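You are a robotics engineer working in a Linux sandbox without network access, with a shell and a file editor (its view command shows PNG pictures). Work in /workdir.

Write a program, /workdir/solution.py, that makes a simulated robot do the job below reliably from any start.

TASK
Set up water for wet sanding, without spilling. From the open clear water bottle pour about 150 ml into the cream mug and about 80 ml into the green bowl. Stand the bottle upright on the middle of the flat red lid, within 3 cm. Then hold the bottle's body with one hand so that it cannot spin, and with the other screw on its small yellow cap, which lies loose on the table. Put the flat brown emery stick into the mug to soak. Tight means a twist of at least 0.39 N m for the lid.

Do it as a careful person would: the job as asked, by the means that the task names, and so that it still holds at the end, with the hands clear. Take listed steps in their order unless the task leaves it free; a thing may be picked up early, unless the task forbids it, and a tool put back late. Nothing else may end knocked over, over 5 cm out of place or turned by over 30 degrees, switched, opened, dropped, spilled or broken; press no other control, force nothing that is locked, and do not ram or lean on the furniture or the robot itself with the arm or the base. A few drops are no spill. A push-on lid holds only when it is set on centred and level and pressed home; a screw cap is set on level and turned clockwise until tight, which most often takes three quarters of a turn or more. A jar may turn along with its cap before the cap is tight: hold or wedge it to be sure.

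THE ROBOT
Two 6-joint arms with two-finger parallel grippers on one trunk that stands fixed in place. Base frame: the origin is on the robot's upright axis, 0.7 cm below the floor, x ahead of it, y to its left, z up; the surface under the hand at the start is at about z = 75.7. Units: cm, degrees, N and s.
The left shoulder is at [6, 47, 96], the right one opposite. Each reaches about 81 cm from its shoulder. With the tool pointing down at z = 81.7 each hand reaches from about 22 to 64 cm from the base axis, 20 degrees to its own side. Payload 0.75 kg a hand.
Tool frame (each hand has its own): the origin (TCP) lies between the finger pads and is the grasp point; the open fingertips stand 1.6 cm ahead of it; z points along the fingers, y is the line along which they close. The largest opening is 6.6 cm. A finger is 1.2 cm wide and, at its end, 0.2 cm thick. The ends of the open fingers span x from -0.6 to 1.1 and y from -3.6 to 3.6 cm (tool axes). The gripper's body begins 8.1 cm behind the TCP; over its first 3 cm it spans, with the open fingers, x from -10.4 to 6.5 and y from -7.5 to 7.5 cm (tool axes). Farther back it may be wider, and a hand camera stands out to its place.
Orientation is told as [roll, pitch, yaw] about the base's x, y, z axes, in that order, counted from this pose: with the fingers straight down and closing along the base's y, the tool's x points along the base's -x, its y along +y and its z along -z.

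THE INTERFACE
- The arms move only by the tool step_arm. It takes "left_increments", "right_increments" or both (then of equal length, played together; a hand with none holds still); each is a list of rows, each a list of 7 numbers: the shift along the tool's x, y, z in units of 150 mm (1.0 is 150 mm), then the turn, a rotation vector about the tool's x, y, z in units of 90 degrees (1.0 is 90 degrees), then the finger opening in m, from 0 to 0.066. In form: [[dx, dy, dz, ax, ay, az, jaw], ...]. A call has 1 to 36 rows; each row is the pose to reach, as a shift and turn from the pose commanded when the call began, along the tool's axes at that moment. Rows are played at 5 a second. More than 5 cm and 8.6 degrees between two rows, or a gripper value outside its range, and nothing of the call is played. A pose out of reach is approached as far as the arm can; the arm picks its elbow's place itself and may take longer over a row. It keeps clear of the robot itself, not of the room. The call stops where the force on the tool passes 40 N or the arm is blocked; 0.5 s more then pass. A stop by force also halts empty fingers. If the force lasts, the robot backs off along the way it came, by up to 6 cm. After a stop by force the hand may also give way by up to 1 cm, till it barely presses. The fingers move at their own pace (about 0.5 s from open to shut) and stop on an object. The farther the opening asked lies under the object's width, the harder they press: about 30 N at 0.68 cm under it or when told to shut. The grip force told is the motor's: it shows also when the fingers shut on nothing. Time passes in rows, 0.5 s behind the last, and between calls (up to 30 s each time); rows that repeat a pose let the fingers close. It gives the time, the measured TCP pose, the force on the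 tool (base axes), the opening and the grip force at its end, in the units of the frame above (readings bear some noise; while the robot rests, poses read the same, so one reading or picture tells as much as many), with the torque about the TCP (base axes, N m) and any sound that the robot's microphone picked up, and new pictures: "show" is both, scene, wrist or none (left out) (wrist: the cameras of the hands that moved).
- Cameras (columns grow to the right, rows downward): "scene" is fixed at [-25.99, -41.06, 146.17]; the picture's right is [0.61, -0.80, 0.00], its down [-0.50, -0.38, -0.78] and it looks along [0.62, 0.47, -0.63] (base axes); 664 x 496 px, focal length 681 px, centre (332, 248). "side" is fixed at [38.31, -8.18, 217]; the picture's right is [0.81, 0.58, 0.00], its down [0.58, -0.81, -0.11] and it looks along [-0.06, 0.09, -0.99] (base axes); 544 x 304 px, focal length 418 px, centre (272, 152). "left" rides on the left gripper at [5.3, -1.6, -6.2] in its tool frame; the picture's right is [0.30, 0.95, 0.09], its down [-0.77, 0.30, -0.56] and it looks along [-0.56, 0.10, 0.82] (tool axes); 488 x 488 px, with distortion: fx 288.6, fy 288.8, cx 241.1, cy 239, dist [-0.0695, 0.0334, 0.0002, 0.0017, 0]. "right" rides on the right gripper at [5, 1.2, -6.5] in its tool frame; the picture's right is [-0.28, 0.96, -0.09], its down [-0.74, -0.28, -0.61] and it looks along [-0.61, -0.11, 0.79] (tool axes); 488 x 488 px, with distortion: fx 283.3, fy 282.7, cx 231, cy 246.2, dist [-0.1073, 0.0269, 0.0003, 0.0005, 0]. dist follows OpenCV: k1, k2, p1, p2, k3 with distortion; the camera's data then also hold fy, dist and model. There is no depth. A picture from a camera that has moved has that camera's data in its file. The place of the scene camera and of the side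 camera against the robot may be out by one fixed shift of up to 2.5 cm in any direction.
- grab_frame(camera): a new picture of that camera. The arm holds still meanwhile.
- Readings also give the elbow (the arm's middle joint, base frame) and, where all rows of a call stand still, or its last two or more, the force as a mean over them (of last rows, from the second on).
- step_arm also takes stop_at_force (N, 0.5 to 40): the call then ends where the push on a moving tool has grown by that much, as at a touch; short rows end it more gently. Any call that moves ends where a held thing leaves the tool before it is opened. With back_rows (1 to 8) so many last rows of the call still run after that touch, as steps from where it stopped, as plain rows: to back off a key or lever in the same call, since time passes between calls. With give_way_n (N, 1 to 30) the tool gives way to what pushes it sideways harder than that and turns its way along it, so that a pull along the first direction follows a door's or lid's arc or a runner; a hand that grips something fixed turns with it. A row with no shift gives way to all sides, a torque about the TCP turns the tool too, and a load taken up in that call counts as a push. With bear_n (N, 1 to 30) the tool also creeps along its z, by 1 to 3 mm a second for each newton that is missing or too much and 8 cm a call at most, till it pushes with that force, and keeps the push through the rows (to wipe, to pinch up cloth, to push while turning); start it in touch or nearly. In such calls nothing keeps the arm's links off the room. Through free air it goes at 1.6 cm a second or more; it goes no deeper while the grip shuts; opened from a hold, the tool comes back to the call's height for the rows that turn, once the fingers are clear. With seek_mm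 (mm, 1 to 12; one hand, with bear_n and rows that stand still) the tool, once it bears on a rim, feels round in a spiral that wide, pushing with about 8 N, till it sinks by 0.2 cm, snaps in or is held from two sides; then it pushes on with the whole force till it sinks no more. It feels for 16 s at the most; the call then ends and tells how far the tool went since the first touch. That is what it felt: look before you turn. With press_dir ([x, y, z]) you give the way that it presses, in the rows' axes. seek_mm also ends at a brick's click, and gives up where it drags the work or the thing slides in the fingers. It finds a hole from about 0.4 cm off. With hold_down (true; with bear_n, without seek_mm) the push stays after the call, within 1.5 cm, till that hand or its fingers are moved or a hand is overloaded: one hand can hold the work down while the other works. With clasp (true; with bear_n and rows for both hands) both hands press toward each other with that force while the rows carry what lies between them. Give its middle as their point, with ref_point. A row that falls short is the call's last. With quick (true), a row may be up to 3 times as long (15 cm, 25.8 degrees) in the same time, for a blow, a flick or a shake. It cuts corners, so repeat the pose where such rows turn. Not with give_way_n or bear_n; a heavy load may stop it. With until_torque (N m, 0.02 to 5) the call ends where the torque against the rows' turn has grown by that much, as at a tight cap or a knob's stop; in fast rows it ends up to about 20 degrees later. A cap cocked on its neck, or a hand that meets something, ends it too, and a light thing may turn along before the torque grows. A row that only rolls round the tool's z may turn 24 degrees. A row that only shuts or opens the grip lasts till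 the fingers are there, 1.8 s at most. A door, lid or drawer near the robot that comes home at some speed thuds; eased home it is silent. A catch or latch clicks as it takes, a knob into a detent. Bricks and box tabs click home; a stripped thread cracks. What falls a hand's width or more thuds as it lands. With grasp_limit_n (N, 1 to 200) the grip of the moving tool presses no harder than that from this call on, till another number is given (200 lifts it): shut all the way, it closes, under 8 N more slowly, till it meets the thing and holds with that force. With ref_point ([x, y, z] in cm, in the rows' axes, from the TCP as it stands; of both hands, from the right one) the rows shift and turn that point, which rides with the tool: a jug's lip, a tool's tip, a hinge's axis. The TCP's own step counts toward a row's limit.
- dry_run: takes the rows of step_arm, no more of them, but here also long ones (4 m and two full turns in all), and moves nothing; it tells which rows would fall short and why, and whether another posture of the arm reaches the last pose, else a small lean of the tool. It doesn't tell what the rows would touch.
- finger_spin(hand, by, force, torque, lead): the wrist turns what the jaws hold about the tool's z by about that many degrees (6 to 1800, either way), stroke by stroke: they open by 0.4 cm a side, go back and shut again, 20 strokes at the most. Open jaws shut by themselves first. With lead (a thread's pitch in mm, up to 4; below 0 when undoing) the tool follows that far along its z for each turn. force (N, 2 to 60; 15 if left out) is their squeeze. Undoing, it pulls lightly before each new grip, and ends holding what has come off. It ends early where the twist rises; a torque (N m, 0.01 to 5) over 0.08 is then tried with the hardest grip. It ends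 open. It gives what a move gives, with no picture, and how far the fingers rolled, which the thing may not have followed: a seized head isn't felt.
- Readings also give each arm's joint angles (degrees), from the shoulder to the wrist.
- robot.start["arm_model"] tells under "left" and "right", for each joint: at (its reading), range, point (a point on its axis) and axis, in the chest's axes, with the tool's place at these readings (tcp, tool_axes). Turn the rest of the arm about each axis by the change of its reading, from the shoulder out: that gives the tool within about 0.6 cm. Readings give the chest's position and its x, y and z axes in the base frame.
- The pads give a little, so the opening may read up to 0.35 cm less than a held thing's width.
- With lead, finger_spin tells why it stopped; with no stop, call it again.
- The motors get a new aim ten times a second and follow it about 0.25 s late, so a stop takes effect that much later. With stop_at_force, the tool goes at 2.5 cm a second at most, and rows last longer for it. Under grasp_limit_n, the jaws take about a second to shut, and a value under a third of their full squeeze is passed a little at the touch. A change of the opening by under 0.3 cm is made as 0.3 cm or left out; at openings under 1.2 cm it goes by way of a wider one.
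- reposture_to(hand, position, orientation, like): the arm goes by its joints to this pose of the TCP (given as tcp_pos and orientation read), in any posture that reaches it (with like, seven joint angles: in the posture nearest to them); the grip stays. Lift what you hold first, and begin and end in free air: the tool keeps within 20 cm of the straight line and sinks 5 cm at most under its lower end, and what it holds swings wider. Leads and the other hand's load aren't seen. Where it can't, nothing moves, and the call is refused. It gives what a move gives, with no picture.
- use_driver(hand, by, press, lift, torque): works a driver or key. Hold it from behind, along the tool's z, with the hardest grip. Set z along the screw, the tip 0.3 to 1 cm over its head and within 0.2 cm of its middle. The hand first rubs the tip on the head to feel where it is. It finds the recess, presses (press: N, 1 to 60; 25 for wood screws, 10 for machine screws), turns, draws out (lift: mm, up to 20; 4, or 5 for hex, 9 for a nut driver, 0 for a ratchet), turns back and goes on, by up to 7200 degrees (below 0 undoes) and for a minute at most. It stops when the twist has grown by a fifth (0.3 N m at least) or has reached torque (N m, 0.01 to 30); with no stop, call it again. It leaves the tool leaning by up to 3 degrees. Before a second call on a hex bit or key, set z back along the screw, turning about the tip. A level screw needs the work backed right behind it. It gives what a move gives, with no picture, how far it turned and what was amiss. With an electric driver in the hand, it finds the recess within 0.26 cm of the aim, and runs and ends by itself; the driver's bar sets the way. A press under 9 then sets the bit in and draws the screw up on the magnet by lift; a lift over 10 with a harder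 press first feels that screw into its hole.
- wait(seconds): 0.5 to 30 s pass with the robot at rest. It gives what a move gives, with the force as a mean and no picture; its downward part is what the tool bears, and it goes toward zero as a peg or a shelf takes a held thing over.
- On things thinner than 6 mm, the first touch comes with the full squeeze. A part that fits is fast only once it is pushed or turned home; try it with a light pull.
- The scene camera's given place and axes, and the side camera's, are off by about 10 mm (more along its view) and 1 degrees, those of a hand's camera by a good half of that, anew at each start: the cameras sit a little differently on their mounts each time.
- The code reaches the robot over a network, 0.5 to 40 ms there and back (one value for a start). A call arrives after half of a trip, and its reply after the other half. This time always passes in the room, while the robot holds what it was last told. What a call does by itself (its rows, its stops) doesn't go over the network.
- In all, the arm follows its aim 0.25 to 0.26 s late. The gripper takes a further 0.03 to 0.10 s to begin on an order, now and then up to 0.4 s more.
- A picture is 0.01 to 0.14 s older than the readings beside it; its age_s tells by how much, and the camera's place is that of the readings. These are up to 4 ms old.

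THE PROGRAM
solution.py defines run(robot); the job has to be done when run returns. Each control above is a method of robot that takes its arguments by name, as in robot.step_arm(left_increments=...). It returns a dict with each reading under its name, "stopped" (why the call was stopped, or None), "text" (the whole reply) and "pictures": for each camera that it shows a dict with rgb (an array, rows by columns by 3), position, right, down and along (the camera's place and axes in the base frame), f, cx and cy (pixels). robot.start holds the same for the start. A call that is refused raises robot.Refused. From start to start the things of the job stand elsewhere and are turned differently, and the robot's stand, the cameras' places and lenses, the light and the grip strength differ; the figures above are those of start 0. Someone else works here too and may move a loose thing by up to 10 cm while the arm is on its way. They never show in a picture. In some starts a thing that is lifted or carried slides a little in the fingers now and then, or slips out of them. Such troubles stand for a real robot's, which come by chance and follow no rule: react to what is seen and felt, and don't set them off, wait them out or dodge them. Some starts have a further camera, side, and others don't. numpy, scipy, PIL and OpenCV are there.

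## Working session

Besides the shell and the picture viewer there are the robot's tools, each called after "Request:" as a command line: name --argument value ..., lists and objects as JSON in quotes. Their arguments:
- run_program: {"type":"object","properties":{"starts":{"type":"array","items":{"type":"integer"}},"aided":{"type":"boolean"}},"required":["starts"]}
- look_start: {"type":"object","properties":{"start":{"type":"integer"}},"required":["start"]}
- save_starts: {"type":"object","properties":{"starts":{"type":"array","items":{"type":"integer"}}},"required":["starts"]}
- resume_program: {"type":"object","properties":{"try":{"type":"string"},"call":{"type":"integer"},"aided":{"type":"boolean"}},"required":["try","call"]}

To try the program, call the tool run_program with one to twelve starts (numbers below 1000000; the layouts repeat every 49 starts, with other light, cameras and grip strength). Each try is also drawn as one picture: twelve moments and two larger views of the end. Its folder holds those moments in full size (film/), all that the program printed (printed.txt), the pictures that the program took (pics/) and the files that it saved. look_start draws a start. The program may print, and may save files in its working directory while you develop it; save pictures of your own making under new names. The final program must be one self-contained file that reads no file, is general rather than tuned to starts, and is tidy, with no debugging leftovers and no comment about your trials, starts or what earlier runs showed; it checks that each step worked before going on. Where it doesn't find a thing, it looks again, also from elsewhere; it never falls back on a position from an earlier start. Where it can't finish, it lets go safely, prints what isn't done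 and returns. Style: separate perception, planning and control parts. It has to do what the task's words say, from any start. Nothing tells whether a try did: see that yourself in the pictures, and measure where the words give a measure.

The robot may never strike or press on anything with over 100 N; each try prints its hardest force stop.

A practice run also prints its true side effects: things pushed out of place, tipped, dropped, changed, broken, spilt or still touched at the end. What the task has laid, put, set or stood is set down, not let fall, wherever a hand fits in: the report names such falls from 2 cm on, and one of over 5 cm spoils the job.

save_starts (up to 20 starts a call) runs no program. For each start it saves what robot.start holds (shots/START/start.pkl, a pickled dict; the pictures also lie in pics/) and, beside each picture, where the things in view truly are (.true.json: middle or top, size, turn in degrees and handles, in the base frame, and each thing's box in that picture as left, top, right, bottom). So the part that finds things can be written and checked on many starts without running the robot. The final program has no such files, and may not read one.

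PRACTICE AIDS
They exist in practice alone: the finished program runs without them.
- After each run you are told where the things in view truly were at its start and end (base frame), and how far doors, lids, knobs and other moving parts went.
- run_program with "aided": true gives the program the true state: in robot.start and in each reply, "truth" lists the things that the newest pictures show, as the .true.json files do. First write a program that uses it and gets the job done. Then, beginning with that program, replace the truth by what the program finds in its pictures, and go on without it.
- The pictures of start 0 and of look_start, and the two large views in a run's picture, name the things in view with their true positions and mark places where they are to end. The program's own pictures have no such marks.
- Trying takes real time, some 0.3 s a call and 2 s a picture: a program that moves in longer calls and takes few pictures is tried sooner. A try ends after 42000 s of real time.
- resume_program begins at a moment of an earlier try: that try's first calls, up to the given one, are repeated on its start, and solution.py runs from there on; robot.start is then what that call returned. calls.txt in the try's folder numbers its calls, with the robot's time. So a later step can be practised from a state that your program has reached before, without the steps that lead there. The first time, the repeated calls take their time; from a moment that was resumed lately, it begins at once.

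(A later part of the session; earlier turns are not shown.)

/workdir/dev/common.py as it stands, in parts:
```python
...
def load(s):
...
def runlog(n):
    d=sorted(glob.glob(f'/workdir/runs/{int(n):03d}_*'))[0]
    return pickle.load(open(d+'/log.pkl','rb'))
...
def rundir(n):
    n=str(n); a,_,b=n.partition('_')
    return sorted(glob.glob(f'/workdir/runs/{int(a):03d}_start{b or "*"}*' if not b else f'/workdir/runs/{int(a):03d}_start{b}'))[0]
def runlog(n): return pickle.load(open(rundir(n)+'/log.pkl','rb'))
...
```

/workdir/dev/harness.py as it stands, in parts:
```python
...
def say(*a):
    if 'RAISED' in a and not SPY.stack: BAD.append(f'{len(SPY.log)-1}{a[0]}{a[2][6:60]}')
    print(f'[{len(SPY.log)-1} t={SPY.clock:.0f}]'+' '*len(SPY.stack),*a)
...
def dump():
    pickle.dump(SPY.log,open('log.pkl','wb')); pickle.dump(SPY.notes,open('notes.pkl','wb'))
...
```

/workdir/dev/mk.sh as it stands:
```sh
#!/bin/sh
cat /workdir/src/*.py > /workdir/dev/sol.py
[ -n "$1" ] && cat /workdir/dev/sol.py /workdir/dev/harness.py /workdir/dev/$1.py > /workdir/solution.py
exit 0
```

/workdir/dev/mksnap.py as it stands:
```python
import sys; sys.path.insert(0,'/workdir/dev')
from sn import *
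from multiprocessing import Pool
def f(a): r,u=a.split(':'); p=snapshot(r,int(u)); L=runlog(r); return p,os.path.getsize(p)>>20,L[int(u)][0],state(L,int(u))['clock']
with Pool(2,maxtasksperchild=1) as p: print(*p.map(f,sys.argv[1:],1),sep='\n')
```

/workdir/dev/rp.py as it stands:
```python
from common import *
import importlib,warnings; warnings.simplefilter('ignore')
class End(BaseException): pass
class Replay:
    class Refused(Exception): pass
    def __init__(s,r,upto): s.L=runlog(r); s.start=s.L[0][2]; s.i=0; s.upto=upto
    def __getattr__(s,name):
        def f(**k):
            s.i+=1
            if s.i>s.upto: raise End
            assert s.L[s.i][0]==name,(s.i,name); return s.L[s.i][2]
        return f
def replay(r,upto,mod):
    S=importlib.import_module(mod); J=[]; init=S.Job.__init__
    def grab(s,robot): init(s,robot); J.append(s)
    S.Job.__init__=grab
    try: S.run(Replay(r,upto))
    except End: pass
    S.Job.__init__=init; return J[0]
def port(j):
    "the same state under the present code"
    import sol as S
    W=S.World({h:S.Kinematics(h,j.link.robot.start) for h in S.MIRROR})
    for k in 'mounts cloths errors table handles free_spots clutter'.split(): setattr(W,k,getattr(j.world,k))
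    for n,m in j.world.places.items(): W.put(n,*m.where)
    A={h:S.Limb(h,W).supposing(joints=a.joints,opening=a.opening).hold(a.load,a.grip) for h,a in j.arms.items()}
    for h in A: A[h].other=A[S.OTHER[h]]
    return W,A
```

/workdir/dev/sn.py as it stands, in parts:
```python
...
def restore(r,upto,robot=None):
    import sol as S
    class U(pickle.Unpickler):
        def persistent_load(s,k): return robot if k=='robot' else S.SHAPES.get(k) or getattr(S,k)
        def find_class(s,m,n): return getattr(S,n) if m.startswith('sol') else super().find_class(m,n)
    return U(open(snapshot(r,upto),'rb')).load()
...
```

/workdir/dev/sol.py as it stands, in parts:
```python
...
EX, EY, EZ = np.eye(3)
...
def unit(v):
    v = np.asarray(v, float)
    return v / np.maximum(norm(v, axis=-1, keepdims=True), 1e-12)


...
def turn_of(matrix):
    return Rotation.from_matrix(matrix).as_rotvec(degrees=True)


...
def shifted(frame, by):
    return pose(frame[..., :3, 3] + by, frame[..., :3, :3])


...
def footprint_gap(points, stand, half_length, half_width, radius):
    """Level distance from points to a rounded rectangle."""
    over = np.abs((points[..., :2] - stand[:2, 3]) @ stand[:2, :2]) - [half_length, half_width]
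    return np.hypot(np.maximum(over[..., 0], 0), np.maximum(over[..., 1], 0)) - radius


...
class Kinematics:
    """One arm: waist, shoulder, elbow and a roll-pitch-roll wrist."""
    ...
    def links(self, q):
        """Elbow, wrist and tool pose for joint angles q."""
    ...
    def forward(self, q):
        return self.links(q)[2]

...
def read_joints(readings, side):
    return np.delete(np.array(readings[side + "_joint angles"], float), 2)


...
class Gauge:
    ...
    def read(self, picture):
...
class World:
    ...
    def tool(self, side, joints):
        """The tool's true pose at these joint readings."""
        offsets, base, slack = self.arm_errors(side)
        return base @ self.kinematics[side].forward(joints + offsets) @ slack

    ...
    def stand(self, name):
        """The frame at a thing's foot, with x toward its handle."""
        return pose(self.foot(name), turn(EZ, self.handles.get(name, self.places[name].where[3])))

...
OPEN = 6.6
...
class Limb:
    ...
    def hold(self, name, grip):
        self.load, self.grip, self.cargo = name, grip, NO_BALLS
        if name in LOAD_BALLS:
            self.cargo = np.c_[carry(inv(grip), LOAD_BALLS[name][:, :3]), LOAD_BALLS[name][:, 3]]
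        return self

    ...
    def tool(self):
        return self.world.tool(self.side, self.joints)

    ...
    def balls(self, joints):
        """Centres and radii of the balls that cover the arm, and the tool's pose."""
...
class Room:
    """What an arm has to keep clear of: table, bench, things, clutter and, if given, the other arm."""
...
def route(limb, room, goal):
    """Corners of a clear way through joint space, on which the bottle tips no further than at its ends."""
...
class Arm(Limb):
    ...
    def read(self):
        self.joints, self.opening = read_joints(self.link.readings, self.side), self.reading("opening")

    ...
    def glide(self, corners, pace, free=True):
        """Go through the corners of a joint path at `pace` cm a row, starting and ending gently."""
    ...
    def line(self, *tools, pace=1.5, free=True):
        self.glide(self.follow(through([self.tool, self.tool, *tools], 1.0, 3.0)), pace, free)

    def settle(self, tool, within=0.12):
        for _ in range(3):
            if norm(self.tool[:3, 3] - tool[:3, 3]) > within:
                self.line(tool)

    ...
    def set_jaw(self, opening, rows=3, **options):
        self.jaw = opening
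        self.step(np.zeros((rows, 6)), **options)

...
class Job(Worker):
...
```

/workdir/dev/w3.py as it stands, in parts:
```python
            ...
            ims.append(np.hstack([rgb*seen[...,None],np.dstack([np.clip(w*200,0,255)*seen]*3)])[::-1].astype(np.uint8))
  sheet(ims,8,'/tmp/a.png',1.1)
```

```bash
cd /workdir/dev; tr -s ' ' < ../runs/023_start143/printed.txt | cut -c1-300; ls ../runs | tail -4
```

```text
[0 t=0] clock 147 ['stopped', 'text', 'clock', 'left_tcp_pos', 'left_orientation', 'left_wrist_force', 'left_mean force', 'left_torque', 'left_opening', 'left_finger_force', 'left_joint angles', 'left_elbow', 'right_tcp_pos', 'right_orientation', 'right_wrist_force', 'right_mean force', 'right_torqu
Traceback (most recent call last):
 File "solution.py", line 1995, in run
 try: main(SPY)
 ~~~~^^^^^
 File "solution.py", line 2049, in main
 globals()[f](resume(robot,name),*map(eval,a))
 ~~~~~~~~~~~~^^^^^^^^^^^^^^^^^^^^^^^^^^^^^^^^^
 File "solution.py", line 2011, in e1
 say('lift',per_row,n,o['stopped'] and o['stopped'][:60],a.tool[:3,3]-t0[:3,3],arm_state(a))
 ~~~^^^^^^^^^^^^^^^^^^^^^^^^^^^^^^^^^^^^^^^^^^^^^^^^^^^^^^^^^^^^^^^^^^^^^^^^^^^^^^^^^^^^^^^^
 File "solution.py", line 1928, in say
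 if 'RAISED' in a and not SPY.stack: BAD.append(f'{len(SPY.log)-1}{a[0]}{a[2][6:60]}')
 ^^^^^^^^^^^^^
ValueError: The truth value of an array with more than one element is ambiguous. Use a.any() or a.all()

REAL 4 CPU 0 SIM 150.1
 [] [0, 0]
020_start153
020_start158
020_start168
023_start143
```

```bash
cd /workdir/dev; sed -i "s/if 'RAISED' in a and not/if any(isinstance(x,str) and x=='RAISED' for x in a) and not/" harness.py; sh mk.sh f7
```

```text
(no output)
```

Request:
resume_program --try "020_start143" --call 63

```text
start 143: the program ran to its end; ended at 177 s after 12 calls; force stops 2, the hardest at 40 N; side effects: water bottle is still touched; picture: runs/024_start143/film.png
truly, at the start (base frame, cm): water bottle middle [40.3, 13.9, 84.8], turned 126.0 degrees; mug middle [25.9, 19.5, 78.9], turned 22.0 degrees; bowl middle [49.4, -14.5, 76.4], turned 18.0 degrees; lid middle [27.8, -4.6, 76.0], turned 96.0 degrees; emery stick middle [31.6, -16.4, 74.7], turned -165.0 degrees; lid middle [27.2, 7.2, 74.8], turned 132.0 degrees; springless cord lock middle [47.2, 27.7, 74.7], turned 70.0 degrees; cord lock button middle [47.5, 28.8, 74.7], slid to -0.0 (shut 0.0, open 0.4); cord lock button middle [49.3, 24.4, 74.7], slid to -0.0 (shut 0.0, open 0.4); blocked cord lock middle [50.2, 23.6, 74.7], turned -132.0 degrees; cord lock button middle [51.0, 21.8, 74.7], slid to -0.0 (shut 0.0, open 0.4); cord lock middle [52.0, 21.3, 74.7], turned -117.0 degrees; blocked cord lock middle [51.7, 18.3, 74.7], turned 156.0 degrees; cord lock button middle [52.1, 19.3, 74.7], slid to -0.0 (shut 0.0, open 0.4); cord lock button middle [53.3, 25.7, 74.7], slid to -0.0 (shut 0.0, open 0.4); cord lock button middle [50.7, 14.0, 74.7],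 slid to -0.0 (shut 0.0, open 0.4)
truly, at the end (base frame, cm): water bottle middle [40.9, 13.6, 87.5], turned 121.0 degrees; mug middle [25.9, 19.5, 78.9], turned 22.0 degrees; bowl middle [49.4, -14.5, 76.4], turned 18.0 degrees; lid middle [27.8, -4.6, 76.0], turned 96.0 degrees; emery stick middle [31.6, -16.4, 74.7], turned -165.0 degrees; cord lock button middle [50.7, 14.0, 74.7], slid to -0.0 (shut 0.0, open 0.4); cord lock middle [51.5, 14.9, 74.7], turned 46.0 degrees; blocked cord lock middle [51.7, 18.3, 74.7], turned 156.0 degrees; cord lock button middle [51.0, 21.8, 74.7], slid to -0.0 (shut 0.0, open 0.4); cord lock button middle [52.1, 19.3, 74.7], slid to -0.0 (shut 0.0, open 0.4); cord lock button middle [49.3, 24.4, 74.7], slid to -0.0 (shut 0.0, open 0.4); blocked cord lock middle [50.2, 23.6, 74.7], turned -132.0 degrees; cord lock middle [52.0, 21.3, 74.7], turned -117.0 degrees; springless cord lock middle [47.2, 27.7, 74.7], turned 70.0 degrees; cord lock button middle [54.5, 17.8, 74.7], slid to -0.0 (shut 0.0, open 0.4); cord lock button middle [47.5, 28.8, 74.7], slid to -0.0 (shut 0.0, open 0.4)
truly, parts that move: cord lock button slides from 0 (shut) to 4 (open) mm: -0 at the start, -0 to -0 on the way, -0 at the end
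                                                                                                                                                                                                                                                                                                                                                                                                                                                                                                                                                                                                                                                                                                                                                                                                                                                                                                                                                                                                                                                                                                                                                                                                                                                                                                                                                                                                                                                                                                                                                                                                                                                                                                                                                                                                                                                                                                                                                                                                                                                                                                                                                                                                                                                                                                                                                                                                                                                                                                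        ["10r line([40.3 13.8 83.9])d('stopped in row 4 (right hand): the force on the too"] [0, 0]
```

```bash
cd /workdir/dev; d=$(ls ../runs | tail -1); tr -s ' ' < ../runs/$d/printed.txt | cut -c1-200; echo 20_152_166 e2 > exp.txt
```

```text
[0 t=0] clock 147 ['stopped', 'text', 'clock', 'left_tcp_pos', 'left_orientation', 'left_wrist_force', 'left_mean force', 'left_torque', 'left_opening', 'left_finger_force', 'left_joint angles', 'left
[1 t=150] lift 0.25 13 None [0.17 0.5 0.05] q=[ 57. 56. 74. -25. -31. 17.] F=[-10.0, -15.6, 12.3] jaw=5.59 16.9
[2 t=152] r line([40.3 13.8 83.9]) -> None err=[ 0.65 1.66 -0.78] [ 6.1 -2.6 0.3] q=[ 57. 61. 69. -22. -35. 14.] F=[6.7, 10.2, 10.6] jaw=5.47 16.5 
[3 t=155] lift 0.5 9 None [ 0.08 0.38 -1.55] q=[ 57. 58. 74. -24. -32. 16.] F=[9.4, 17.0, -1.9] jaw=5.42 17.6
[4 t=157] r line([40.3 13.8 83.9]) -> None err=[ 0.37 1.3 -2.29] [ 4.5 -1.9 0.2] q=[ 57. 62. 70. -22. -35. 14.] F=[4.3, 7.3, 6.4] jaw=5.3 16.2 
[5 t=159] lift 0.8 6 None [-0.08 0.16 -2.61] q=[ 57. 58. 74. -24. -32. 16.] F=[10.3, 16.7, -5.9] jaw=5.28 15.6
[6 t=162] r line([40.3 13.8 83.9]) -> None err=[ 0.49 1.26 -2.79] [ 4.4 -1.7 0.1] q=[ 57. 63. 69. -22. -35. 14.] F=[5.1, 11.2, 4.2] jaw=5.21 16.6 
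[7 t=163] lift 1.0 5 None [-0.14 -0.07 -3.44] q=[ 57. 59. 74. -24. -32. 16.] F=[10.7, 17.2, -14.8] jaw=5.21 16.1
[8 t=166] r line([40.3 13.8 83.9]) -> None err=[ 0.38 0.8 -4.29] [ 2.8 -1.4 0.3] q=[ 57. 64. 70. -22. -34. 14.] F=[10.9, 17.9, -4.8] jaw=5.04 16.5 
[9 t=169] lift 0.35 13 None [-0.26 -0.28 -4.74] q=[ 57. 60. 74. -24. -31. 16.] F=[10.9, 19.2, -20.2] jaw=5.04 16.9
[10 t=170] STOP stopped in row 4 (right hand): the force on the tool passed its limit at 40 N (the readings are from after the stop); the commanded pose is now the measured one
[10 t=170] r line([40.3 13.8 83.9]) RAISED Stopped('stopped in row 4 (right hand): the force on the tool passed its limit at 40 N (the readings are from after the stop); the commanded pose is n
[11 t=173] STOP stopped in row 13 (right hand): the force on the tool passed its limit at 40 N (the readings are from after the stop); the commanded pose is now the measured one
[11 t=173] joint 1 stopped in row 13 (right hand): the force on the tool passed [ 0.8 1.2 -5.26] q=[ 57. 66. 67. -22. -34. 15.] F=[-0.8, 1.4, -1.2] jaw=4.97 16.5
[12 t=177] joint 2 None [ 1.62 2.51 -2.39] q=[ 57. 65. 63. -22. -34. 15.] F=[-11.3, -16.3, 4.1] jaw=4.97 17.3
REAL 55 CPU 0 SIM 176.9
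 ["10r line([40.3 13.8 83.9])d('stopped in row 4 (right hand): the force on the too"] [0, 0]
```

```bash
cd /workdir/dev; export OMP_NUM_THREADS=1; python3 - <<'EOF'
s=open('rp.py').read()
s=s.replace('''    S.Job.__init__=grab
''','''    S.Job.__init__=grab
    def guard(g):
        def f(a,*r,**k):
            old={n:getattr(a,n) for n in('command','aim','senses','jaw')}
            try: return g(a,*r,**k)
            except End: vars(a).update(old); raise
        return f
    for n in('play','set_jaw','roll'): setattr(S.Arm,n,guard(getattr(S.Arm,n)))
''')
open('rp.py','w').write(s)
EOF
rm ../snaps/*; python3 mksnap.py 20_143:63 20_152:166 20_153:214 20_144:282 20_115:241 20_158:236 >/dev/null; echo 20_143_63 e1 > exp.txt
```

```text
(no output)
```

Request:
resume_program --try "020_start143" --call 63

```text
start 143: the program ran to its end; ended at 175 s after 12 calls; force stops 5, the hardest at 40 N; side effects: water bottle is still touched; picture: runs/025_start143/film.png
truly, at the start (base frame, cm): water bottle middle [40.3, 13.9, 84.8], turned 126.0 degrees; mug middle [25.9, 19.5, 78.9], turned 22.0 degrees; bowl middle [49.4, -14.5, 76.4], turned 18.0 degrees; lid middle [27.8, -4.6, 76.0], turned 96.0 degrees; emery stick middle [31.6, -16.4, 74.7], turned -165.0 degrees; lid middle [27.2, 7.2, 74.8], turned 132.0 degrees; springless cord lock middle [47.2, 27.7, 74.7], turned 70.0 degrees; cord lock button middle [47.5, 28.8, 74.7], slid to -0.0 (shut 0.0, open 0.4); cord lock button middle [49.3, 24.4, 74.7], slid to -0.0 (shut 0.0, open 0.4); blocked cord lock middle [50.2, 23.6, 74.7], turned -132.0 degrees; cord lock button middle [51.0, 21.8, 74.7], slid to -0.0 (shut 0.0, open 0.4); cord lock middle [52.0, 21.3, 74.7], turned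 -117.0 degrees; blocked cord lock middle [51.7, 18.3, 74.7], turned 156.0 degrees; cord lock button middle [52.1, 19.3, 74.7], slid to -0.0 (shut 0.0, open 0.4); cord lock button middle [53.3, 25.7, 74.7], slid to -0.0 (shut 0.0, open 0.4); cord lock button middle [50.7, 14.0, 74.7], slid to -0.0 (shut 0.0, open 0.4)
truly, at the end (base frame, cm): water bottle middle [41.4, 15.3, 89.6], turned 126.0 degrees; mug middle [25.9, 19.5, 78.9], turned 22.0 degrees; bowl middle [49.4, -14.5, 76.4], turned 18.0 degrees; lid middle [27.8, -4.6, 76.0], turned 96.0 degrees; emery stick middle [31.6, -16.4, 74.7], turned -165.0 degrees; cord lock button middle [50.7, 14.0, 74.7], slid to -0.0 (shut 0.0, open 0.4); cord lock middle [51.5, 14.9, 74.7], turned 46.0 degrees; blocked cord lock middle [51.7, 18.3, 74.7], turned 156.0 degrees; cord lock button middle [52.1, 19.3, 74.7], slid to -0.0 (shut 0.0, open 0.4); cord lock button middle [51.0, 21.8, 74.7], slid to -0.0 (shut 0.0, open 0.4); blocked cord lock middle [50.2, 23.6, 74.7], turned -132.0 degrees; cord lock middle [52.0, 21.3, 74.7], turned -117.0 degrees; cord lock button middle [54.5, 17.8, 74.7], slid to -0.0 (shut 0.0, open 0.4); springless cord lock middle [47.2, 27.7, 74.7], turned 70.0 degrees; cord lock middle [55.7, 18.0, 74.7], turned -82.0 degrees; cord lock button middle [47.5, 28.8, 74.7], slid to -0.0 (shut 0.0, open 0.4)
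truly, parts that move: cord lock button slides from 0 (shut) to 4 (open) mm: -0 at the start, -0 to -0 on the way, -0 at the end
                                                                                                                                                                                                                                                                                                                                                                                                                                                                                                                                                                                                                                                                                                                                                                                                                                                                                                                                                                                                                                                                                                                                                                                                                                                                                                                                                                                                                                                                                                                                                                                                                                                                                                                                                                                                                                                                                                                                                                                                                                                                                                                                                                                                                                                                                                                                                              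                                                                                                                                                                                                                            [] [0, 0]
```

```bash
cd /workdir/dev; d=$(ls ../runs | tail -1); tr -s ' ' < ../runs/$d/printed.txt | tail -n +2 | cut -c1-170; echo 20_152_166 e2 > exp.txt
```

```text
[1 t=151] STOP stopped in row 18 (right hand): the force on the tool passed its limit at 40 N (the readings are from after the stop); the commanded pose is now the measur
[1 t=151] lift 0.25 23 stopped in row 18 (right hand): the force on the tool passed [-0.26 -0.35 -0.01] q=[ 57. 53. 77. -29. -26. 21.] F=[-0.7, -2.9, 0.3] jaw=5.59 17.0
[2 t=153] r line([40.3 13.8 83.9]) -> None err=[0.26 0.13 1.57] [ 0.8 -0.6 -0.2] q=[ 57. 53. 76. -26. -29. 18.] F=[-10.1, -17.1, 5.4] jaw=5.59 17.1 
[3 t=155] STOP stopped in row 10 (right hand): the force on the tool passed its limit at 40 N (the readings are from after the stop); the commanded pose is now the measur
[3 t=155] lift 0.5 15 stopped in row 10 (right hand): the force on the tool passed [-0.1 -0.14 0.13] q=[ 57. 54. 76. -28. -27. 20.] F=[-2.6, -3.8, -0.9] jaw=5.59 17.4
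[4 t=157] r line([40.3 13.8 83.9]) -> None err=[0.16 0.25 1.74] [ 1.1 -1. 0.1] q=[ 57. 53. 76. -26. -29. 18.] F=[-6.5, -11.5, 4.7] jaw=5.59 16.6 
[5 t=159] STOP stopped in row 7 (right hand): the force on the tool passed its limit at 40 N (the readings are from after the stop); the commanded pose is now the measure
[5 t=159] lift 0.8 10 stopped in row 7 (right hand): the force on the tool passed [-0.14 -0.25 -0.04] q=[ 57. 54. 77. -28. -27. 20.] F=[-2.2, -3.7, 0.3] jaw=5.59 17.3
[6 t=160] r line([40.3 13.8 83.9]) -> None err=[0.27 0.33 1.85] [ 1.2 -1. 0.2] q=[ 57. 54. 75. -26. -29. 18.] F=[-11.8, -17.0, 5.5] jaw=5.59 16.9 
[7 t=162] STOP stopped in row 6 (right hand): the force on the tool passed its limit at 40 N (the readings are from after the stop); the commanded pose is now the measure
[7 t=162] lift 1.0 8 stopped in row 6 (right hand): the force on the tool passed [ 0.03 -0.17 0.21] q=[ 57. 54. 76. -28. -27. 20.] F=[1.6, 0.5, -0.6] jaw=5.59 17.2
[8 t=163] r line([40.3 13.8 83.9]) -> None err=[0.23 0.17 1.54] [ 0.8 -0.8 -0. ] q=[ 57. 54. 76. -26. -29. 18.] F=[-9.0, -16.4, 5.2] jaw=5.59 16.5 
[9 t=166] STOP stopped in row 13 (right hand): the force on the tool passed its limit at 40 N (the readings are from after the stop); the commanded pose is now the measur
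[9 t=166] lift 0.35 21 stopped in row 13 (right hand): the force on the tool passed [-0.18 0.08 0.4 ] q=[ 57. 54. 76. -28. -27. 21.] F=[0.1, -1.5, -1.1] jaw=5.59 17.3
[10 t=168] r line([40.3 13.8 83.9]) -> None err=[0.15 0.2 1.54] [ 0.9 -0.6 0.2] q=[ 57. 54. 76. -27. -29. 19.] F=[-9.0, -14.8, 4.5] jaw=5.59 17.2 
[11 t=171] joint 1 None [0.22 0.2 1.38] q=[ 57. 54. 76. -26. -29. 18.] F=[10.5, 17.4, -25.2] jaw=5.59 16.6
[12 t=175] joint 2 None [1.22 1.67 4.94] q=[ 57. 53. 71. -26. -29. 18.] F=[9.2, 12.9, -25.5] jaw=5.59 17.0
REAL 50 CPU 0 SIM 174.9
 [] [0, 0]
```

```bash
cd /workdir/dev; export OMP_NUM_THREADS=1; cat > g3.py <<'EOF'
from common import *
import sol as S
def jac(K,q):
    T=K.forward(q); J=[]
    for k in range(6):
        T2=K.forward(q+np.eye(6)[k]*1e-3); J.append(np.r_[(T2[:3,3]-T[:3,3])/100,np.radians(S.turn_of(T2[:3,:3]@T[:3,:3].T))]/np.radians(1e-3))
    return np.array(J).T
def taus(r,K=None):
    L=pickle.load(open(r+'/log.pkl','rb')); out=[]
    for h in S.MIRROR:
        K_=K or S.Kinematics(h,L[0][2]); prev=None
        for i,(n,k,o) in enumerate(L):
            if n=='step_arm' and h+'_increments' in k:
                q=S.read_joints(o,h); t=jac(K_,q).T@np.r_[o[h+'_wrist_force'],o[h+'_torque']]
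                _,w,T=K_.links(q); lev=np.linalg.norm((np.array([w,T[:3,3]])-K_.shoulder)[:,:2],axis=1)
                if prev is not None: out.append(dict(i=i,h=h,q=q,dq=q-prev,t=t,lev=lev,bottle=5<o[h+'_opening']<6 and o[h+'_finger_force']>8,F=np.linalg.norm(o[h+'_wrist_force']),stop=o['stopped'],tag=k['tag']))
                prev=q
    return out
if __name__=='__main__':
    D={r[-12:]:taus(r) for r in sorted(glob.glob('/workdir/runs/0[12][7890]_*')) if '010_' not in r}; pickle.dump(D,open('/tmp/taus.pkl','wb'))
EOF
python3 g3.py; python3 - <<'EOF'
from g3 import *
import matplotlib; matplotlib.use('Agg'); import matplotlib.pyplot as plt
D=pickle.load(open('/tmp/taus.pkl','rb')); K=S.Kinematics('right',runlog('20_143')[0][2])
for d in taus(rundir('25_143'),K)[-3:]: print(d['i'],d['t'],d['F'],d['lev'])
f,ax=plt.subplots(2,3,figsize=(14,8))
for r,X in D.items():
    for d in X:
        for a,k in zip(ax.ravel(),range(5)):
            if abs(d['dq'][k])>2 and not d['stop']: a.plot(d['lev'][0],d['t'][k],'x' if '143' in r else '.',c=('r' if d['bottle'] else 'orange') if d['dq'][k]<0 else ('b' if d['bottle'] else 'c'),ms=8 if '143' in r else 2)
        ax[1,2].plot(d['q'][2],d['F'],'.',c='r' if d['bottle'] else 'k',ms=2)
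    print(r,[(d['i'],int(d['q'][2]),int(d['lev'][0]),int(d['bottle'])) for d in X if d['stop'] and '40 N' in d['stop']][:3],end=';') if any(d['stop'] and '40 N' in d['stop'] for d in X) else 0
plt.tight_layout(); plt.savefig('/tmp/a.png',dpi=80)
EOF
```

```text
Traceback (most recent call last):
  File "<stdin>", line 2, in <module>
ModuleNotFoundError: No module named 'matplotlib'
```

View /tmp/a.png

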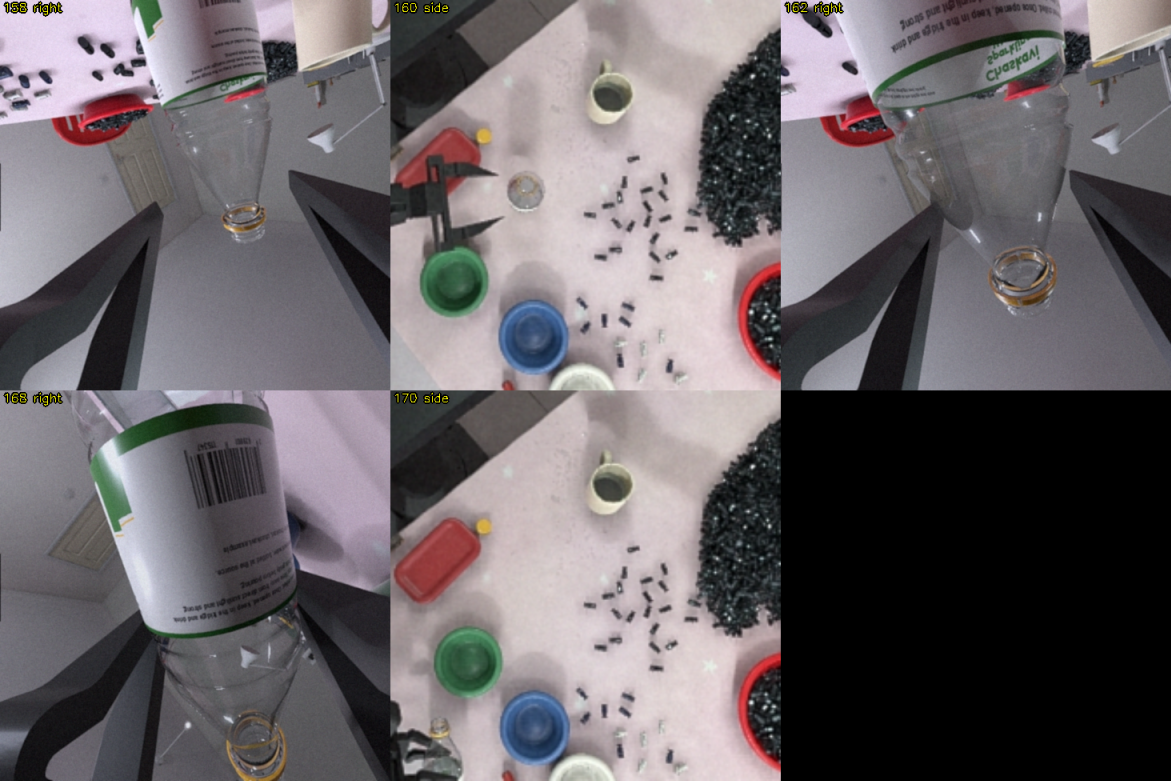

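```bash
cd /workdir/dev; export OMP_NUM_THREADS=1; python3 - <<'EOF'
from g3 import *
D=pickle.load(open('/tmp/taus.pkl','rb')); K=S.Kinematics('right',runlog('20_143')[0][2])
for d in taus(rundir('25_143'),K)[-3:]: print(d['i'],d['q'],d['t'],round(d['F']),d['lev'])
A=[d for X in D.values() for d in X if not d['stop'] and 'tip' not in d['tag']]
for k in (0,1,2,4):
  for b in (0,1):
    for sg in (-1,1):
        X=[d for d in A if d['dq'][k]*sg>2 and d['bottle']==b]
        print(k,b,sg,[ (lambda v:f'{np.median(v):.1f}/{np.percentile(v,10 if sg>0 else 90):.1f}' if len(v)>2 else '-')([d['t'][k] for d in X if lo<=d['lev'][0]<lo+8]) for lo in (14,22,30,38,46,54)])
for r,X in D.items():
    s=[(d['i'],int(d['q'][2]),int(d['lev'][0]),int(d['bottle'])) for d in X if d['stop'] and '40 N' in d['stop']]
    if s: print(r,len(s),s[:3])
print(sorted((int(d['lev'][0]),int(d['q'][2]),round(float(d['t'][1]),1),int(d['F'])) for d in A if d['bottle'] and d['tag'].endswith('pick_up:bottle/line'))[-14:])
EOF
```

```text
10 [ 57.   53.5  75.7 -26.6 -29.   18.7] [ 0.3  -0.87  2.63 -0.36  0.16 -0.05] 18 [50.91 70.06]
11 [ 57.   53.5  75.7 -25.9 -29.3  17.7] [-0.47 16.04  6.42 -0.45  4.58 -0.07] 32 [50.91 70.1 ]
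12 [ 57.   53.4  71.1 -25.7 -29.2  18. ] [-1.17 17.33  8.21 -0.51  4.72 -0.06] 30 [52.36 71.84]
0 0 -1 ['0.4/1.6', '0.7/1.6', '-0.4/0.9', '-0.1/1.8', '0.1/2.8', '-0.2/2.0']
0 0 1 ['-0.9/-1.8', '-0.6/-1.2', '-0.0/-0.9', '0.1/-1.6', '0.0/-2.2', '-0.3/-2.6']
0 1 -1 ['-', '0.4/1.1', '-1.4/2.1', '-0.3/2.5', '1.1/3.2', '-']
0 1 1 ['-', '-0.8/-1.5', '-0.5/-2.3', '-0.5/-2.2', '-1.1/-3.0', '-']
1 0 -1 ['0.2/2.9', '0.3/3.1', '2.0/4.2', '1.0/4.8', '3.4/5.7', '5.1/7.4']
1 0 1 ['-3.4/-3.6', '-0.4/-2.2', '-1.3/-2.8', '-0.5/-2.8', '-1.5/-3.4', '-2.5/-4.3']
1 1 -1 ['-', '-0.6/5.7', '3.7/7.3', '5.3/8.0', '7.0/8.5', '-']
1 1 1 ['-', '-1.8/-4.6', '-1.8/-5.1', '-1.2/-4.2', '-1.2/-3.7', '-']
2 0 -1 ['3.3/3.9', '3.5/4.6', '3.3/5.3', '3.6/5.7', '3.4/6.2', '1.8/5.9']
2 0 1 ['-3.7/-4.4', '-2.6/-4.5', '-2.5/-4.6', '-2.9/-5.3', '-2.4/-6.1', '-1.9/-3.2']
2 1 -1 ['-', '3.0/3.6', '2.7/3.3', '3.2/4.0', '3.0/4.6', '-']
2 1 1 ['-', '-1.6/-2.3', '-1.6/-2.4', '-1.5/-2.3', '-2.0/-2.2', '-']
4 0 -1 ['-2.0/0.2', '1.4/2.7', '-0.2/2.5', '-0.4/3.3', '-0.3/3.1', '-0.9/5.1']
4 0 1 ['1.9/0.0', '-1.4/-2.3', '-0.3/-2.9', '0.8/-3.0', '2.0/-2.6', '-0.5/-1.6']
4 1 -1 ['-', '-0.4/1.4', '-0.4/3.2', '-0.7/3.2', '-0.7/1.8', '-']
4 1 1 ['-', '1.9/-0.9', '-0.1/-2.1', '-0.2/-2.2', '-0.0/-1.1', '-']
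020_start143 25 [(64, 77, 50, 1), (65, 77, 50, 1), (66, 77, 50, 1)]
020_start168 5 [(340, 109, 39, 0), (349, 108, 40, 0), (360, 107, 40, 0)]
[(48, 83, 8.0, 12), (48, 86, 6.2, 22), (48, 86, 6.6, 13), (49, 81, 4.8, 14), (49, 82, 7.0, 20), (49, 82, 7.5, 11), (50, 76, 8.4, 12), (50, 77, 5.5, 11), (50, 77, 8.7, 13), (50, 79, 6.2, 13), (50, 79, 7.8, 13), (51, 74, 8.3, 13), (52, 68, 6.6, 15), (52, 70, 7.0, 13)]
```

```bash
cd /workdir/dev; export OMP_NUM_THREADS=1; python3 - <<'EOF'
from g3 import *
D=pickle.load(open('/tmp/taus.pkl','rb'))
for r,X in D.items():
    print(r[-3:],*[ '%s%.1f@%d,%d%s'%(d['h'][0],d['t'][1],d['lev'][0],d['lev'][1],'b'*int(d['bottle'])) for d in sorted(X,key=lambda d:-d['t'][1])[:2]],end=' | ')
print()
for d in D['020_start143']:
    if d['h']=='right' and 28<d['i']<66: print(d['i'],d['q'][1:3],d['dq'][1:3],d['t'][1:3],d['lev'].round())
EOF
```

```text
t52 r7.4@29,48b r7.3@34,52b | t62 r8.6@47,66b r7.6@44,60b | t68 l7.9@48,64b l7.8@48,64b | t77 l8.3@51,65b r8.1@42,59b | t51 r7.6@45,60b r7.5@45,60b | t58 r8.0@45,64b r7.2@45,58b | t64 r8.4@49,65b r8.3@49,65b | t95 r7.6@43,60b r6.6@43,55b | 100 l9.6@46,64b l7.8@24,42b | 103 l8.7@50,68b l7.6@45,62b | 104 l8.8@43,59b l7.4@43,59b | 106 l8.3@46,66 l7.0@47,51b | 109 l7.2@48,62b l6.9@48,62b | 117 l7.0@48,64b l7.0@48,64b | 119 l8.4@25,43b l8.4@25,43b | 136 r12.4@57,77 r11.2@57,77 | 107 l7.0@52,69b l6.8@52,69b | 108 l8.3@28,47b l8.3@28,47b | 110 r9.5@46,64b r9.5@46,64b | 115 l8.0@22,42b l8.0@36,56b | 122 l7.4@52,69b l7.2@31,48b | 143 l5.0@47,67 r5.0@52,57 | 144 l7.2@38,56b l6.5@24,41b | 149 l8.0@48,64b r6.2@52,70 | 152 l8.4@50,68b l7.7@29,48b | 153 l8.8@55,73b l8.7@55,73b | 158 l6.4@32,43b l6.4@32,43b | 168 l8.5@25,44b l8.4@52,69b | 
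30 [-34.8 114.9] [ 0.  -0.1] [2.18 0.41] [17. 35.]
31 [38.4 76.2] [ 73.2 -38.7] [1.66 6.  ] [51. 56.]
35 [46.6 72.7] [ 8.2 -3.5] [0.86 5.16] [52. 57.]
37 [46.6 72.7] [0. 0.] [ 2.03 -0.92] [52. 57.]
38 [46.6 73.1] [0.  0.4] [ 0.96 -4.36] [52. 57.]
39 [46.6 73.1] [0. 0.] [-0.04 -5.7 ] [52. 57.]
40 [46.4 73.2] [-0.2  0.1] [ 0.89 -5.04] [52. 57.]
41 [50.1 70.9] [ 3.7 -2.3] [0.94 5.13] [53. 58.]
42 [50.7 70.7] [ 0.6 -0.2] [0.22 4.3 ] [53. 58.]
43 [50.9 70.2] [ 0.2 -0.5] [0.96 5.49] [53. 58.]
44 [44.3 69.3] [-6.6 -0.9] [5.04 2.88] [53. 58.]
45 [45.3 74.4] [1.  5.1] [-2.88 -2.  ] [52. 58.]
46 [48.8 71.5] [ 3.5 -2.9] [1.27 5.46] [52. 59.]
47 [50.4 71.3] [ 1.6 -0.2] [-0.27  2.91] [52. 59.]
48 [50.4 71.3] [0. 0.] [0.05 3.26] [52. 59.]
49 [45.8 75.1] [-4.6  3.8] [ 1.38 -4.3 ] [51. 58.]
50 [36.8 79.7] [-9.   4.6] [ 0.79 -5.16] [50. 56.]
51 [36.7 80. ] [-0.1  0.3] [ 0.66 -5.48] [50. 56.]
52 [36.5 95.7] [-0.2 15.7] [-4.1  -3.25] [45. 64.]
56 [45.3 77.5] [  8.8 -18.2] [-2.69  1.9 ] [51. 70.]
58 [45.7 77.1] [ 0.4 -0.4] [-2.88  1.65] [51. 70.]
59 [54.3 75.5] [ 8.6 -1.6] [-3.63  1.09] [51. 70.]
60 [54.4 75.5] [0.1 0. ] [-2.99 -2.41] [51. 70.]
61 [54.4 75.6] [0.  0.1] [4.54 0.72] [51. 70.]
62 [54.4 75.7] [0.  0.1] [ 4.57 -0.71] [51. 70.]
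63 [54.4 75.9] [0.  0.2] [ 0.03 -3.49] [51. 70.]
64 [53.  77.2] [-1.4  1.3] [-0.55  1.47] [50. 69.]
65 [52.9 77.3] [-0.1  0.1] [0.27 0.65] [50. 69.]
```

```bash
cd /workdir/dev; cat >> f7.py <<'EOF'
def e1(j):
    a=j.arms['right']; t0=a.tool; g=a.grip
    def lift(tag):
        t=a.tool
        with suppress(Failed): a.line(shifted(t,5*EZ),pace=1.0)
        _,w,T=a.kinematics.links(a.joints); say('LIFT',tag,a.tool[:3,3]-t[:3,3],norm((np.array([w,T[:3,3]])-a.kinematics.shoulder)[:,:2],axis=1))
    a.set_jaw(OPEN); a.hold(None,None); lift('empty'); a.line(t0,pace=.5); a.settle(t0,.2); a.set_jaw(0,5,grasp_limit_n=22); a.hold('bottle',g)
    back=unit((a.kinematics.shoulder-t0[:3,3])*[1,1,0])
    for d in (0,3,6,9):
        with suppress(Failed):
            if d: a.line(shifted(t0,(d-3)*back-.8*EZ),shifted(t0,d*back-.8*EZ),pace=.5,free=False)
        lift(d)
EOF
sh mk.sh f7; echo 20_143_63 e1 > exp.txt
```

```text
(no output)
```

Request:
resume_program --try "020_start143" --call 63

```text
start 143: the program ran to its end; ended at 178 s after 12 calls; force stops 1, the hardest at 40 N; side effects: water bottle tipped; water bottle is still touched; picture: runs/026_start143/film.png
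truly, at the start (base frame, cm): water bottle middle [40.3, 13.9, 84.8], turned 126.0 degrees; mug middle [25.9, 19.5, 78.9], turned 22.0 degrees; bowl middle [49.4, -14.5, 76.4], turned 18.0 degrees; lid middle [27.8, -4.6, 76.0], turned 96.0 degrees; emery stick middle [31.6, -16.4, 74.7], turned -165.0 degrees; lid middle [27.2, 7.2, 74.8], turned 132.0 degrees; springless cord lock middle [47.2, 27.7, 74.7], turned 70.0 degrees; cord lock button middle [47.5, 28.8, 74.7], slid to -0.0 (shut 0.0, open 0.4); cord lock button middle [49.3, 24.4, 74.7], slid to -0.0 (shut 0.0, open 0.4); blocked cord lock middle [50.2, 23.6, 74.7], turned -132.0 degrees; cord lock button middle [51.0, 21.8, 74.7], slid to -0.0 (shut 0.0, open 0.4); cord lock middle [52.0, 21.3, 74.7], turned -117.0 degrees; blocked cord lock middle [51.7, 18.3, 74.7], turned 156.0 degrees; cord lock button middle [52.1, 19.3, 74.7], slid to -0.0 (shut 0.0, open 0.4); cord lock button middle [53.3, 25.7, 74.7], slid to -0.0 (shut 0.0, open 0.4); cord lock button middle [50.7, 14.0, 74.7], slid to -0.0 (shut 0.0, open 0.4)
truly, at the end (base frame, cm): water bottle middle [36.0, 5.1, 89.3], turned 131.0 degrees; mug middle [25.9, 19.5, 78.9], turned 22.0 degrees; bowl middle [49.4, -14.5, 76.4], turned 18.0 degrees; lid middle [27.8, -4.6, 76.0], turned 96.0 degrees; emery stick middle [31.6, -16.4, 74.7], turned -165.0 degrees; lid middle [42.2, 0.6, 74.8], turned 92.0 degrees; cord lock button middle [50.7, 14.0, 74.7], slid to -0.0 (shut 0.0, open 0.4); cord lock middle [51.5, 14.9, 74.7], turned 46.0 degrees; blocked cord lock middle [51.7, 18.3, 74.7], turned 156.0 degrees; cord lock button middle [52.1, 19.3, 74.7], slid to -0.0 (shut 0.0, open 0.4); cord lock button middle [51.0, 21.8, 74.7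], slid to -0.0 (shut 0.0, open 0.4); cord lock button middle [54.5, 17.8, 74.7], slid to -0.0 (shut 0.0, open 0.4); cord lock middle [52.0, 21.3, 74.7], turned -117.0 degrees; blocked cord lock middle [50.2, 23.6, 74.7], turned -132.0 degrees; cord lock button middle [58.2, 11.1, 74.7], slid to -0.0 (shut 0.0, open 0.4); cord lock middle [55.7, 18.0, 74.7], turned -82.0 degrees
truly, parts that move: cord lock button slides from 0 (shut) to 4 (open) mm: -0 at the start, -0 to -0 on the way, -0 at the end
                                                                                                                                                                                                                                                                                                                                                                                                                                                                                                                                                                                                                                                                                                                                                                                                                                                                                                                                                                                                                                                                                                                                                                                                                                                                                                                                                                                                                                                                                                                                                                                                                                                                                                                                                                                                                                                                                                                                                                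                                                                                                                                                                                                                                                                                                                                                                                                                                                                                                                                         ["6r line([40.4 13.8 89.3])d('stopped in row 5 (right hand): the force on the too"] [0, 0]
```

```bash
cd /workdir/dev; d=$(ls ../runs | tail -1); tr -s ' ' < ../runs/$d/printed.txt | tail -n +2 | cut -c1-150 | grep -v RAISED; echo 20_152_166 e2 > exp.txt
```

```text
[1 t=148] r set_jaw(6.60) -> None q=[ 57. 54. 76. -27. -29. 19.] F=[5.1, 8.1, -6.7] jaw=6.6 0.0 
[2 t=150] r line([40.2 13.9 89.2]) -> None err=[-0.18 -0.07 -0.62] [-0.2 0.1 0. ] q=[ 57. 48. 78. -31. -25. 23.] F=[10.8, 17.5, -11.5] jaw=6.6 0.1 
[2 t=150] LIFT empty [-0.18 -0.07 4.38] [50.6 69.64]
[3 t=153] r line([40.3 13.8 84.2]) -> None err=[-0.03 0.06 0.43] [0.4 0.2 0.1] q=[ 57. 54. 76. -26. -29. 19.] F=[-9.3, -15.2, 7.9] jaw=6.6 0.1 
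[4 t=155] r line([40.3 13.8 84.2]) -> None err=[ 0.09 -0.04 0.01] [-0.2 0.1 -0.3] q=[ 57. 54. 76. -26. -28. 18.] F=[-6.7, -13.1, 5.3] jaw=6.6 0.1 
[5 t=156] r set_jaw(0, 5) -> None q=[ 57. 54. 76. -26. -28. 18.] F=[-4.8, -10.3, 6.5] jaw=5.59 16.6 
[6 t=158] STOP stopped in row 5 (right hand): the force on the tool passed its limit at 40 N (the readings are from after the stop); the commanded pos
[6 t=158] LIFT 0 [-0.13 -0.31 0.09] [50.58 69.51]
[7 t=160] r line([40.3 13.8 83.4], [38.8 11.2 83.4]) -> None err=[0.11 0.38 1.36] [ 1. -0.6 0.3] q=[ 57. 50. 85. -23. -34. 14.] F=[12.4, 19.0, -16.3] 
[8 t=163] r line([38.9 11.6 89.8]) -> None err=[0.05 0.07 1.18] [ 1.1 -0.9 -0. ] q=[ 57. 43. 86. -26. -30. 17.] F=[9.3, 15.5, -16.6] jaw=5.5 17.1 
[8 t=163] LIFT 3 [0.05 0.07 6.18] [48.01 67.27]
[9 t=168] r line([38.8 11.2 83.4], [37.3 8.6 83.4]) -> None err=[0.44 0.29 1.42] [ 1.1 -0.9 -0.2] q=[ 56. 46. 94. -20. -39. 10.] F=[10.9, 15.5, -11.8]
[10 t=170] r line([37.8 8.9 89.9]) -> None err=[0.1 0.07 0.26] [ 0.1 -0.1 -0.2] q=[ 56. 39. 95. -22. -34. 14.] F=[9.3, 17.1, -17.0] jaw=5.47 16.7 
[10 t=170] LIFT 6 [0.1 0.07 5.26] [45.16 64.37]
[11 t=176] r line([37.3 8.6 83.4], [35.9 6. 83.4]) -> None err=[0.52 0.17 1.21] [ 1.3 -0.8 -0.2] q=[ 56. 43. 102. -18. -44. 8.] F=[9.9, 14.5, -12.0] j
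[12 t=178] r line([36.4 6.1 89.7]) -> None err=[ 0.01 0.03 -0.07] [-0.1 0.1 -0. ] q=[ 56. 36. 103. -21. -39. 12.] F=[9.1, 13.5, -17.1] jaw=5.47 16.7 
[12 t=178] LIFT 9 [0.01 0.03 4.93] [42.06 61.24]
REAL 49 CPU 0 SIM 177.8
 ["6r line([40.4 13.8 89.3])d('stopped in row 5 (right hand): the force on the too"] [0, 0]
```

Request:
resume_program --try "020_start152" --call 166 --aided true

```text
start 152: the program ran to its end; ended at 236 s after 3 calls; force stops 0; side effects: water bottle tipped; bowl green was pushed out of place; water bottle is still touched; picture: runs/027_start152/film.png
truly, at the start (base frame, cm): water bottle middle [49.6, -5.5, 86.1], turned 141.0 degrees; mug middle [46.9, 23.9, 80.2], turned 145.0 degrees; bowl middle [56.5, -20.4, 77.7], turned -97.0 degrees; lid middle [38.2, -10.7, 77.3], turned 97.0 degrees; emery stick middle [30.5, -21.4, 75.9], turned 95.0 degrees; lid middle [38.3, 0.3, 76.1], turned 102.0 degrees
truly, at the end (base frame, cm): water bottle middle [68.1, -30.8, 85.5], turned -152.0 degrees; mug middle [46.9, 23.9, 80.2], turned 145.0 degrees; bowl middle [56.7, -17.7, 77.7], turned -155.0 degrees; lid middle [38.2, -10.7, 77.3], turned 97.0 degrees; emery stick middle [30.5, -21.4, 75.9], turned 95.0 degrees; bowl middle [72.9, -15.2, 77.7], turned 93.0 degrees; marker pen middle [82.5, -25.6, 76.4], turned 167.0 degrees; bowl middle [86.2, -15.4, 77.7], turned 91.0 degrees; cord lock middle [78.0, -7.4, 76.0], turned -168.0 degrees; cord lock middle [74.0, -4.9, 76.0], turned -177.0 degrees; cord lock middle [78.9, -3.5, 76.0], turned 51.0 degrees; cord lock middle [83.7, -4.3, 76.0], turned 150.0 degrees; cord lock middle [86.4, -6.1, 76.0], turned -123.0 degrees; cord lock middle [81.4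, -1.0, 76.0], turned 104.0 degrees; springless cord lock middle [70.5, 3.3, 76.0], turned -47.0 degrees; drawcord middle [99.8, -21.4, 75.6]
truly, parts that move: cord lock button slides from 0 (shut) to 4 (open) mm: -0 at the start, -0 to -0 on the way, -0 at the end
                                                                                                                                                                                                                                                                                                                                                                                                                                                                                                                                                                                                                                                                                                                                                                                                                                                                                                                                                                                                                                                                                                                                                                                                                                                                                                                                                                                                                                                                                                                                                                                                                                                                                                                                                                                                                                                                                                                                                                                                                                                                                                                                                                                                                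                                                                                                                                                                                                                                                                                                                                                                        [] [154, 0]
```

```bash
cd /workdir/dev; d=$(ls ../runs | tail -1); tr -s ' ' < ../runs/$d/printed.txt | tail -n +2 | cut -c1-200 | grep -v RAISED; echo 20_153_214 e3 90 > exp.txt
```

```text
[1 t=0] {'name': 'bowl', 'centre': [56.5, -20.4, 77.7], 'size': [12.4, 12.4, 4.5], 'yaw': -97.0, 'tilt': 0, 'foot_top_z': [75.4, 79.9]}
[3 t=236] {'name': 'bowl', 'centre': [56.7, -17.7, 77.7], 'size': [12.4, 12.4, 4.5], 'yaw': -155.0, 'tilt': 0, 'foot_top_z': [75.4, 79.9]}
REAL 11 CPU 2 SIM 236.2
 [] [154, 0]
```

```bash
cd /workdir/dev; export OMP_NUM_THREADS=1; python3 - <<'EOF'
from sn import *
import sol as S
j=restore('20_152',166); a=j.arms['right']; W=j.world; L=runlog('20_152')
goal=np.array([6.7,45.4,81,-87.8,-35.7,-0.6])
C=S.route(a,S.Room(W,['bottle'],a.other),goal); print(C)
got=[]; a.play=lambda p,f:got.append(p); a.glide(C,2.0); q=got[0]
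c,r,t=a.balls(q); st=W.stand('bowl')
lv=S.footprint_gap(c,st,0,0,6.2); ov=c[...,2]-st[2,3]-4.5
g=np.hypot(np.maximum(lv,0),np.maximum(ov,0))-r
print(g.min(1).round(1),g.argmin(1),len(r)); print(q[:,1:3].T.round(1))
EOF
```

```text
[[ 40.5   39.2   86.9  -49.8  -26.5   35.5 ]
 [ 26.25  36.44  87.47 -74.61 -37.51  53.1 ]
 [  6.7   45.4   81.   -87.8  -35.7   -0.6 ]]
[10.5 10.   9.3  8.1  7.   6.   5.1  4.   3.2  2.6  2.2  2.1  2.4  3.2  4.5  5.8  5.5  5.7  6.2  6.5] [15 15 16 16 16 16 16 16 16 16 16 16 16 16 16  3  2  2  2  2] 27
[[39.  38.7 38.3 37.8 37.3 36.8 36.6 37.3 38.  38.8 39.5 40.3 41.  41.7 42.5 43.2 43.9 44.7 45.2 45.4]
 [86.9 87.  87.1 87.2 87.3 87.4 87.4 86.9 86.3 85.8 85.2 84.7 84.2 83.6 83.1 82.6 82.1 81.5 81.2 81. ]]
```

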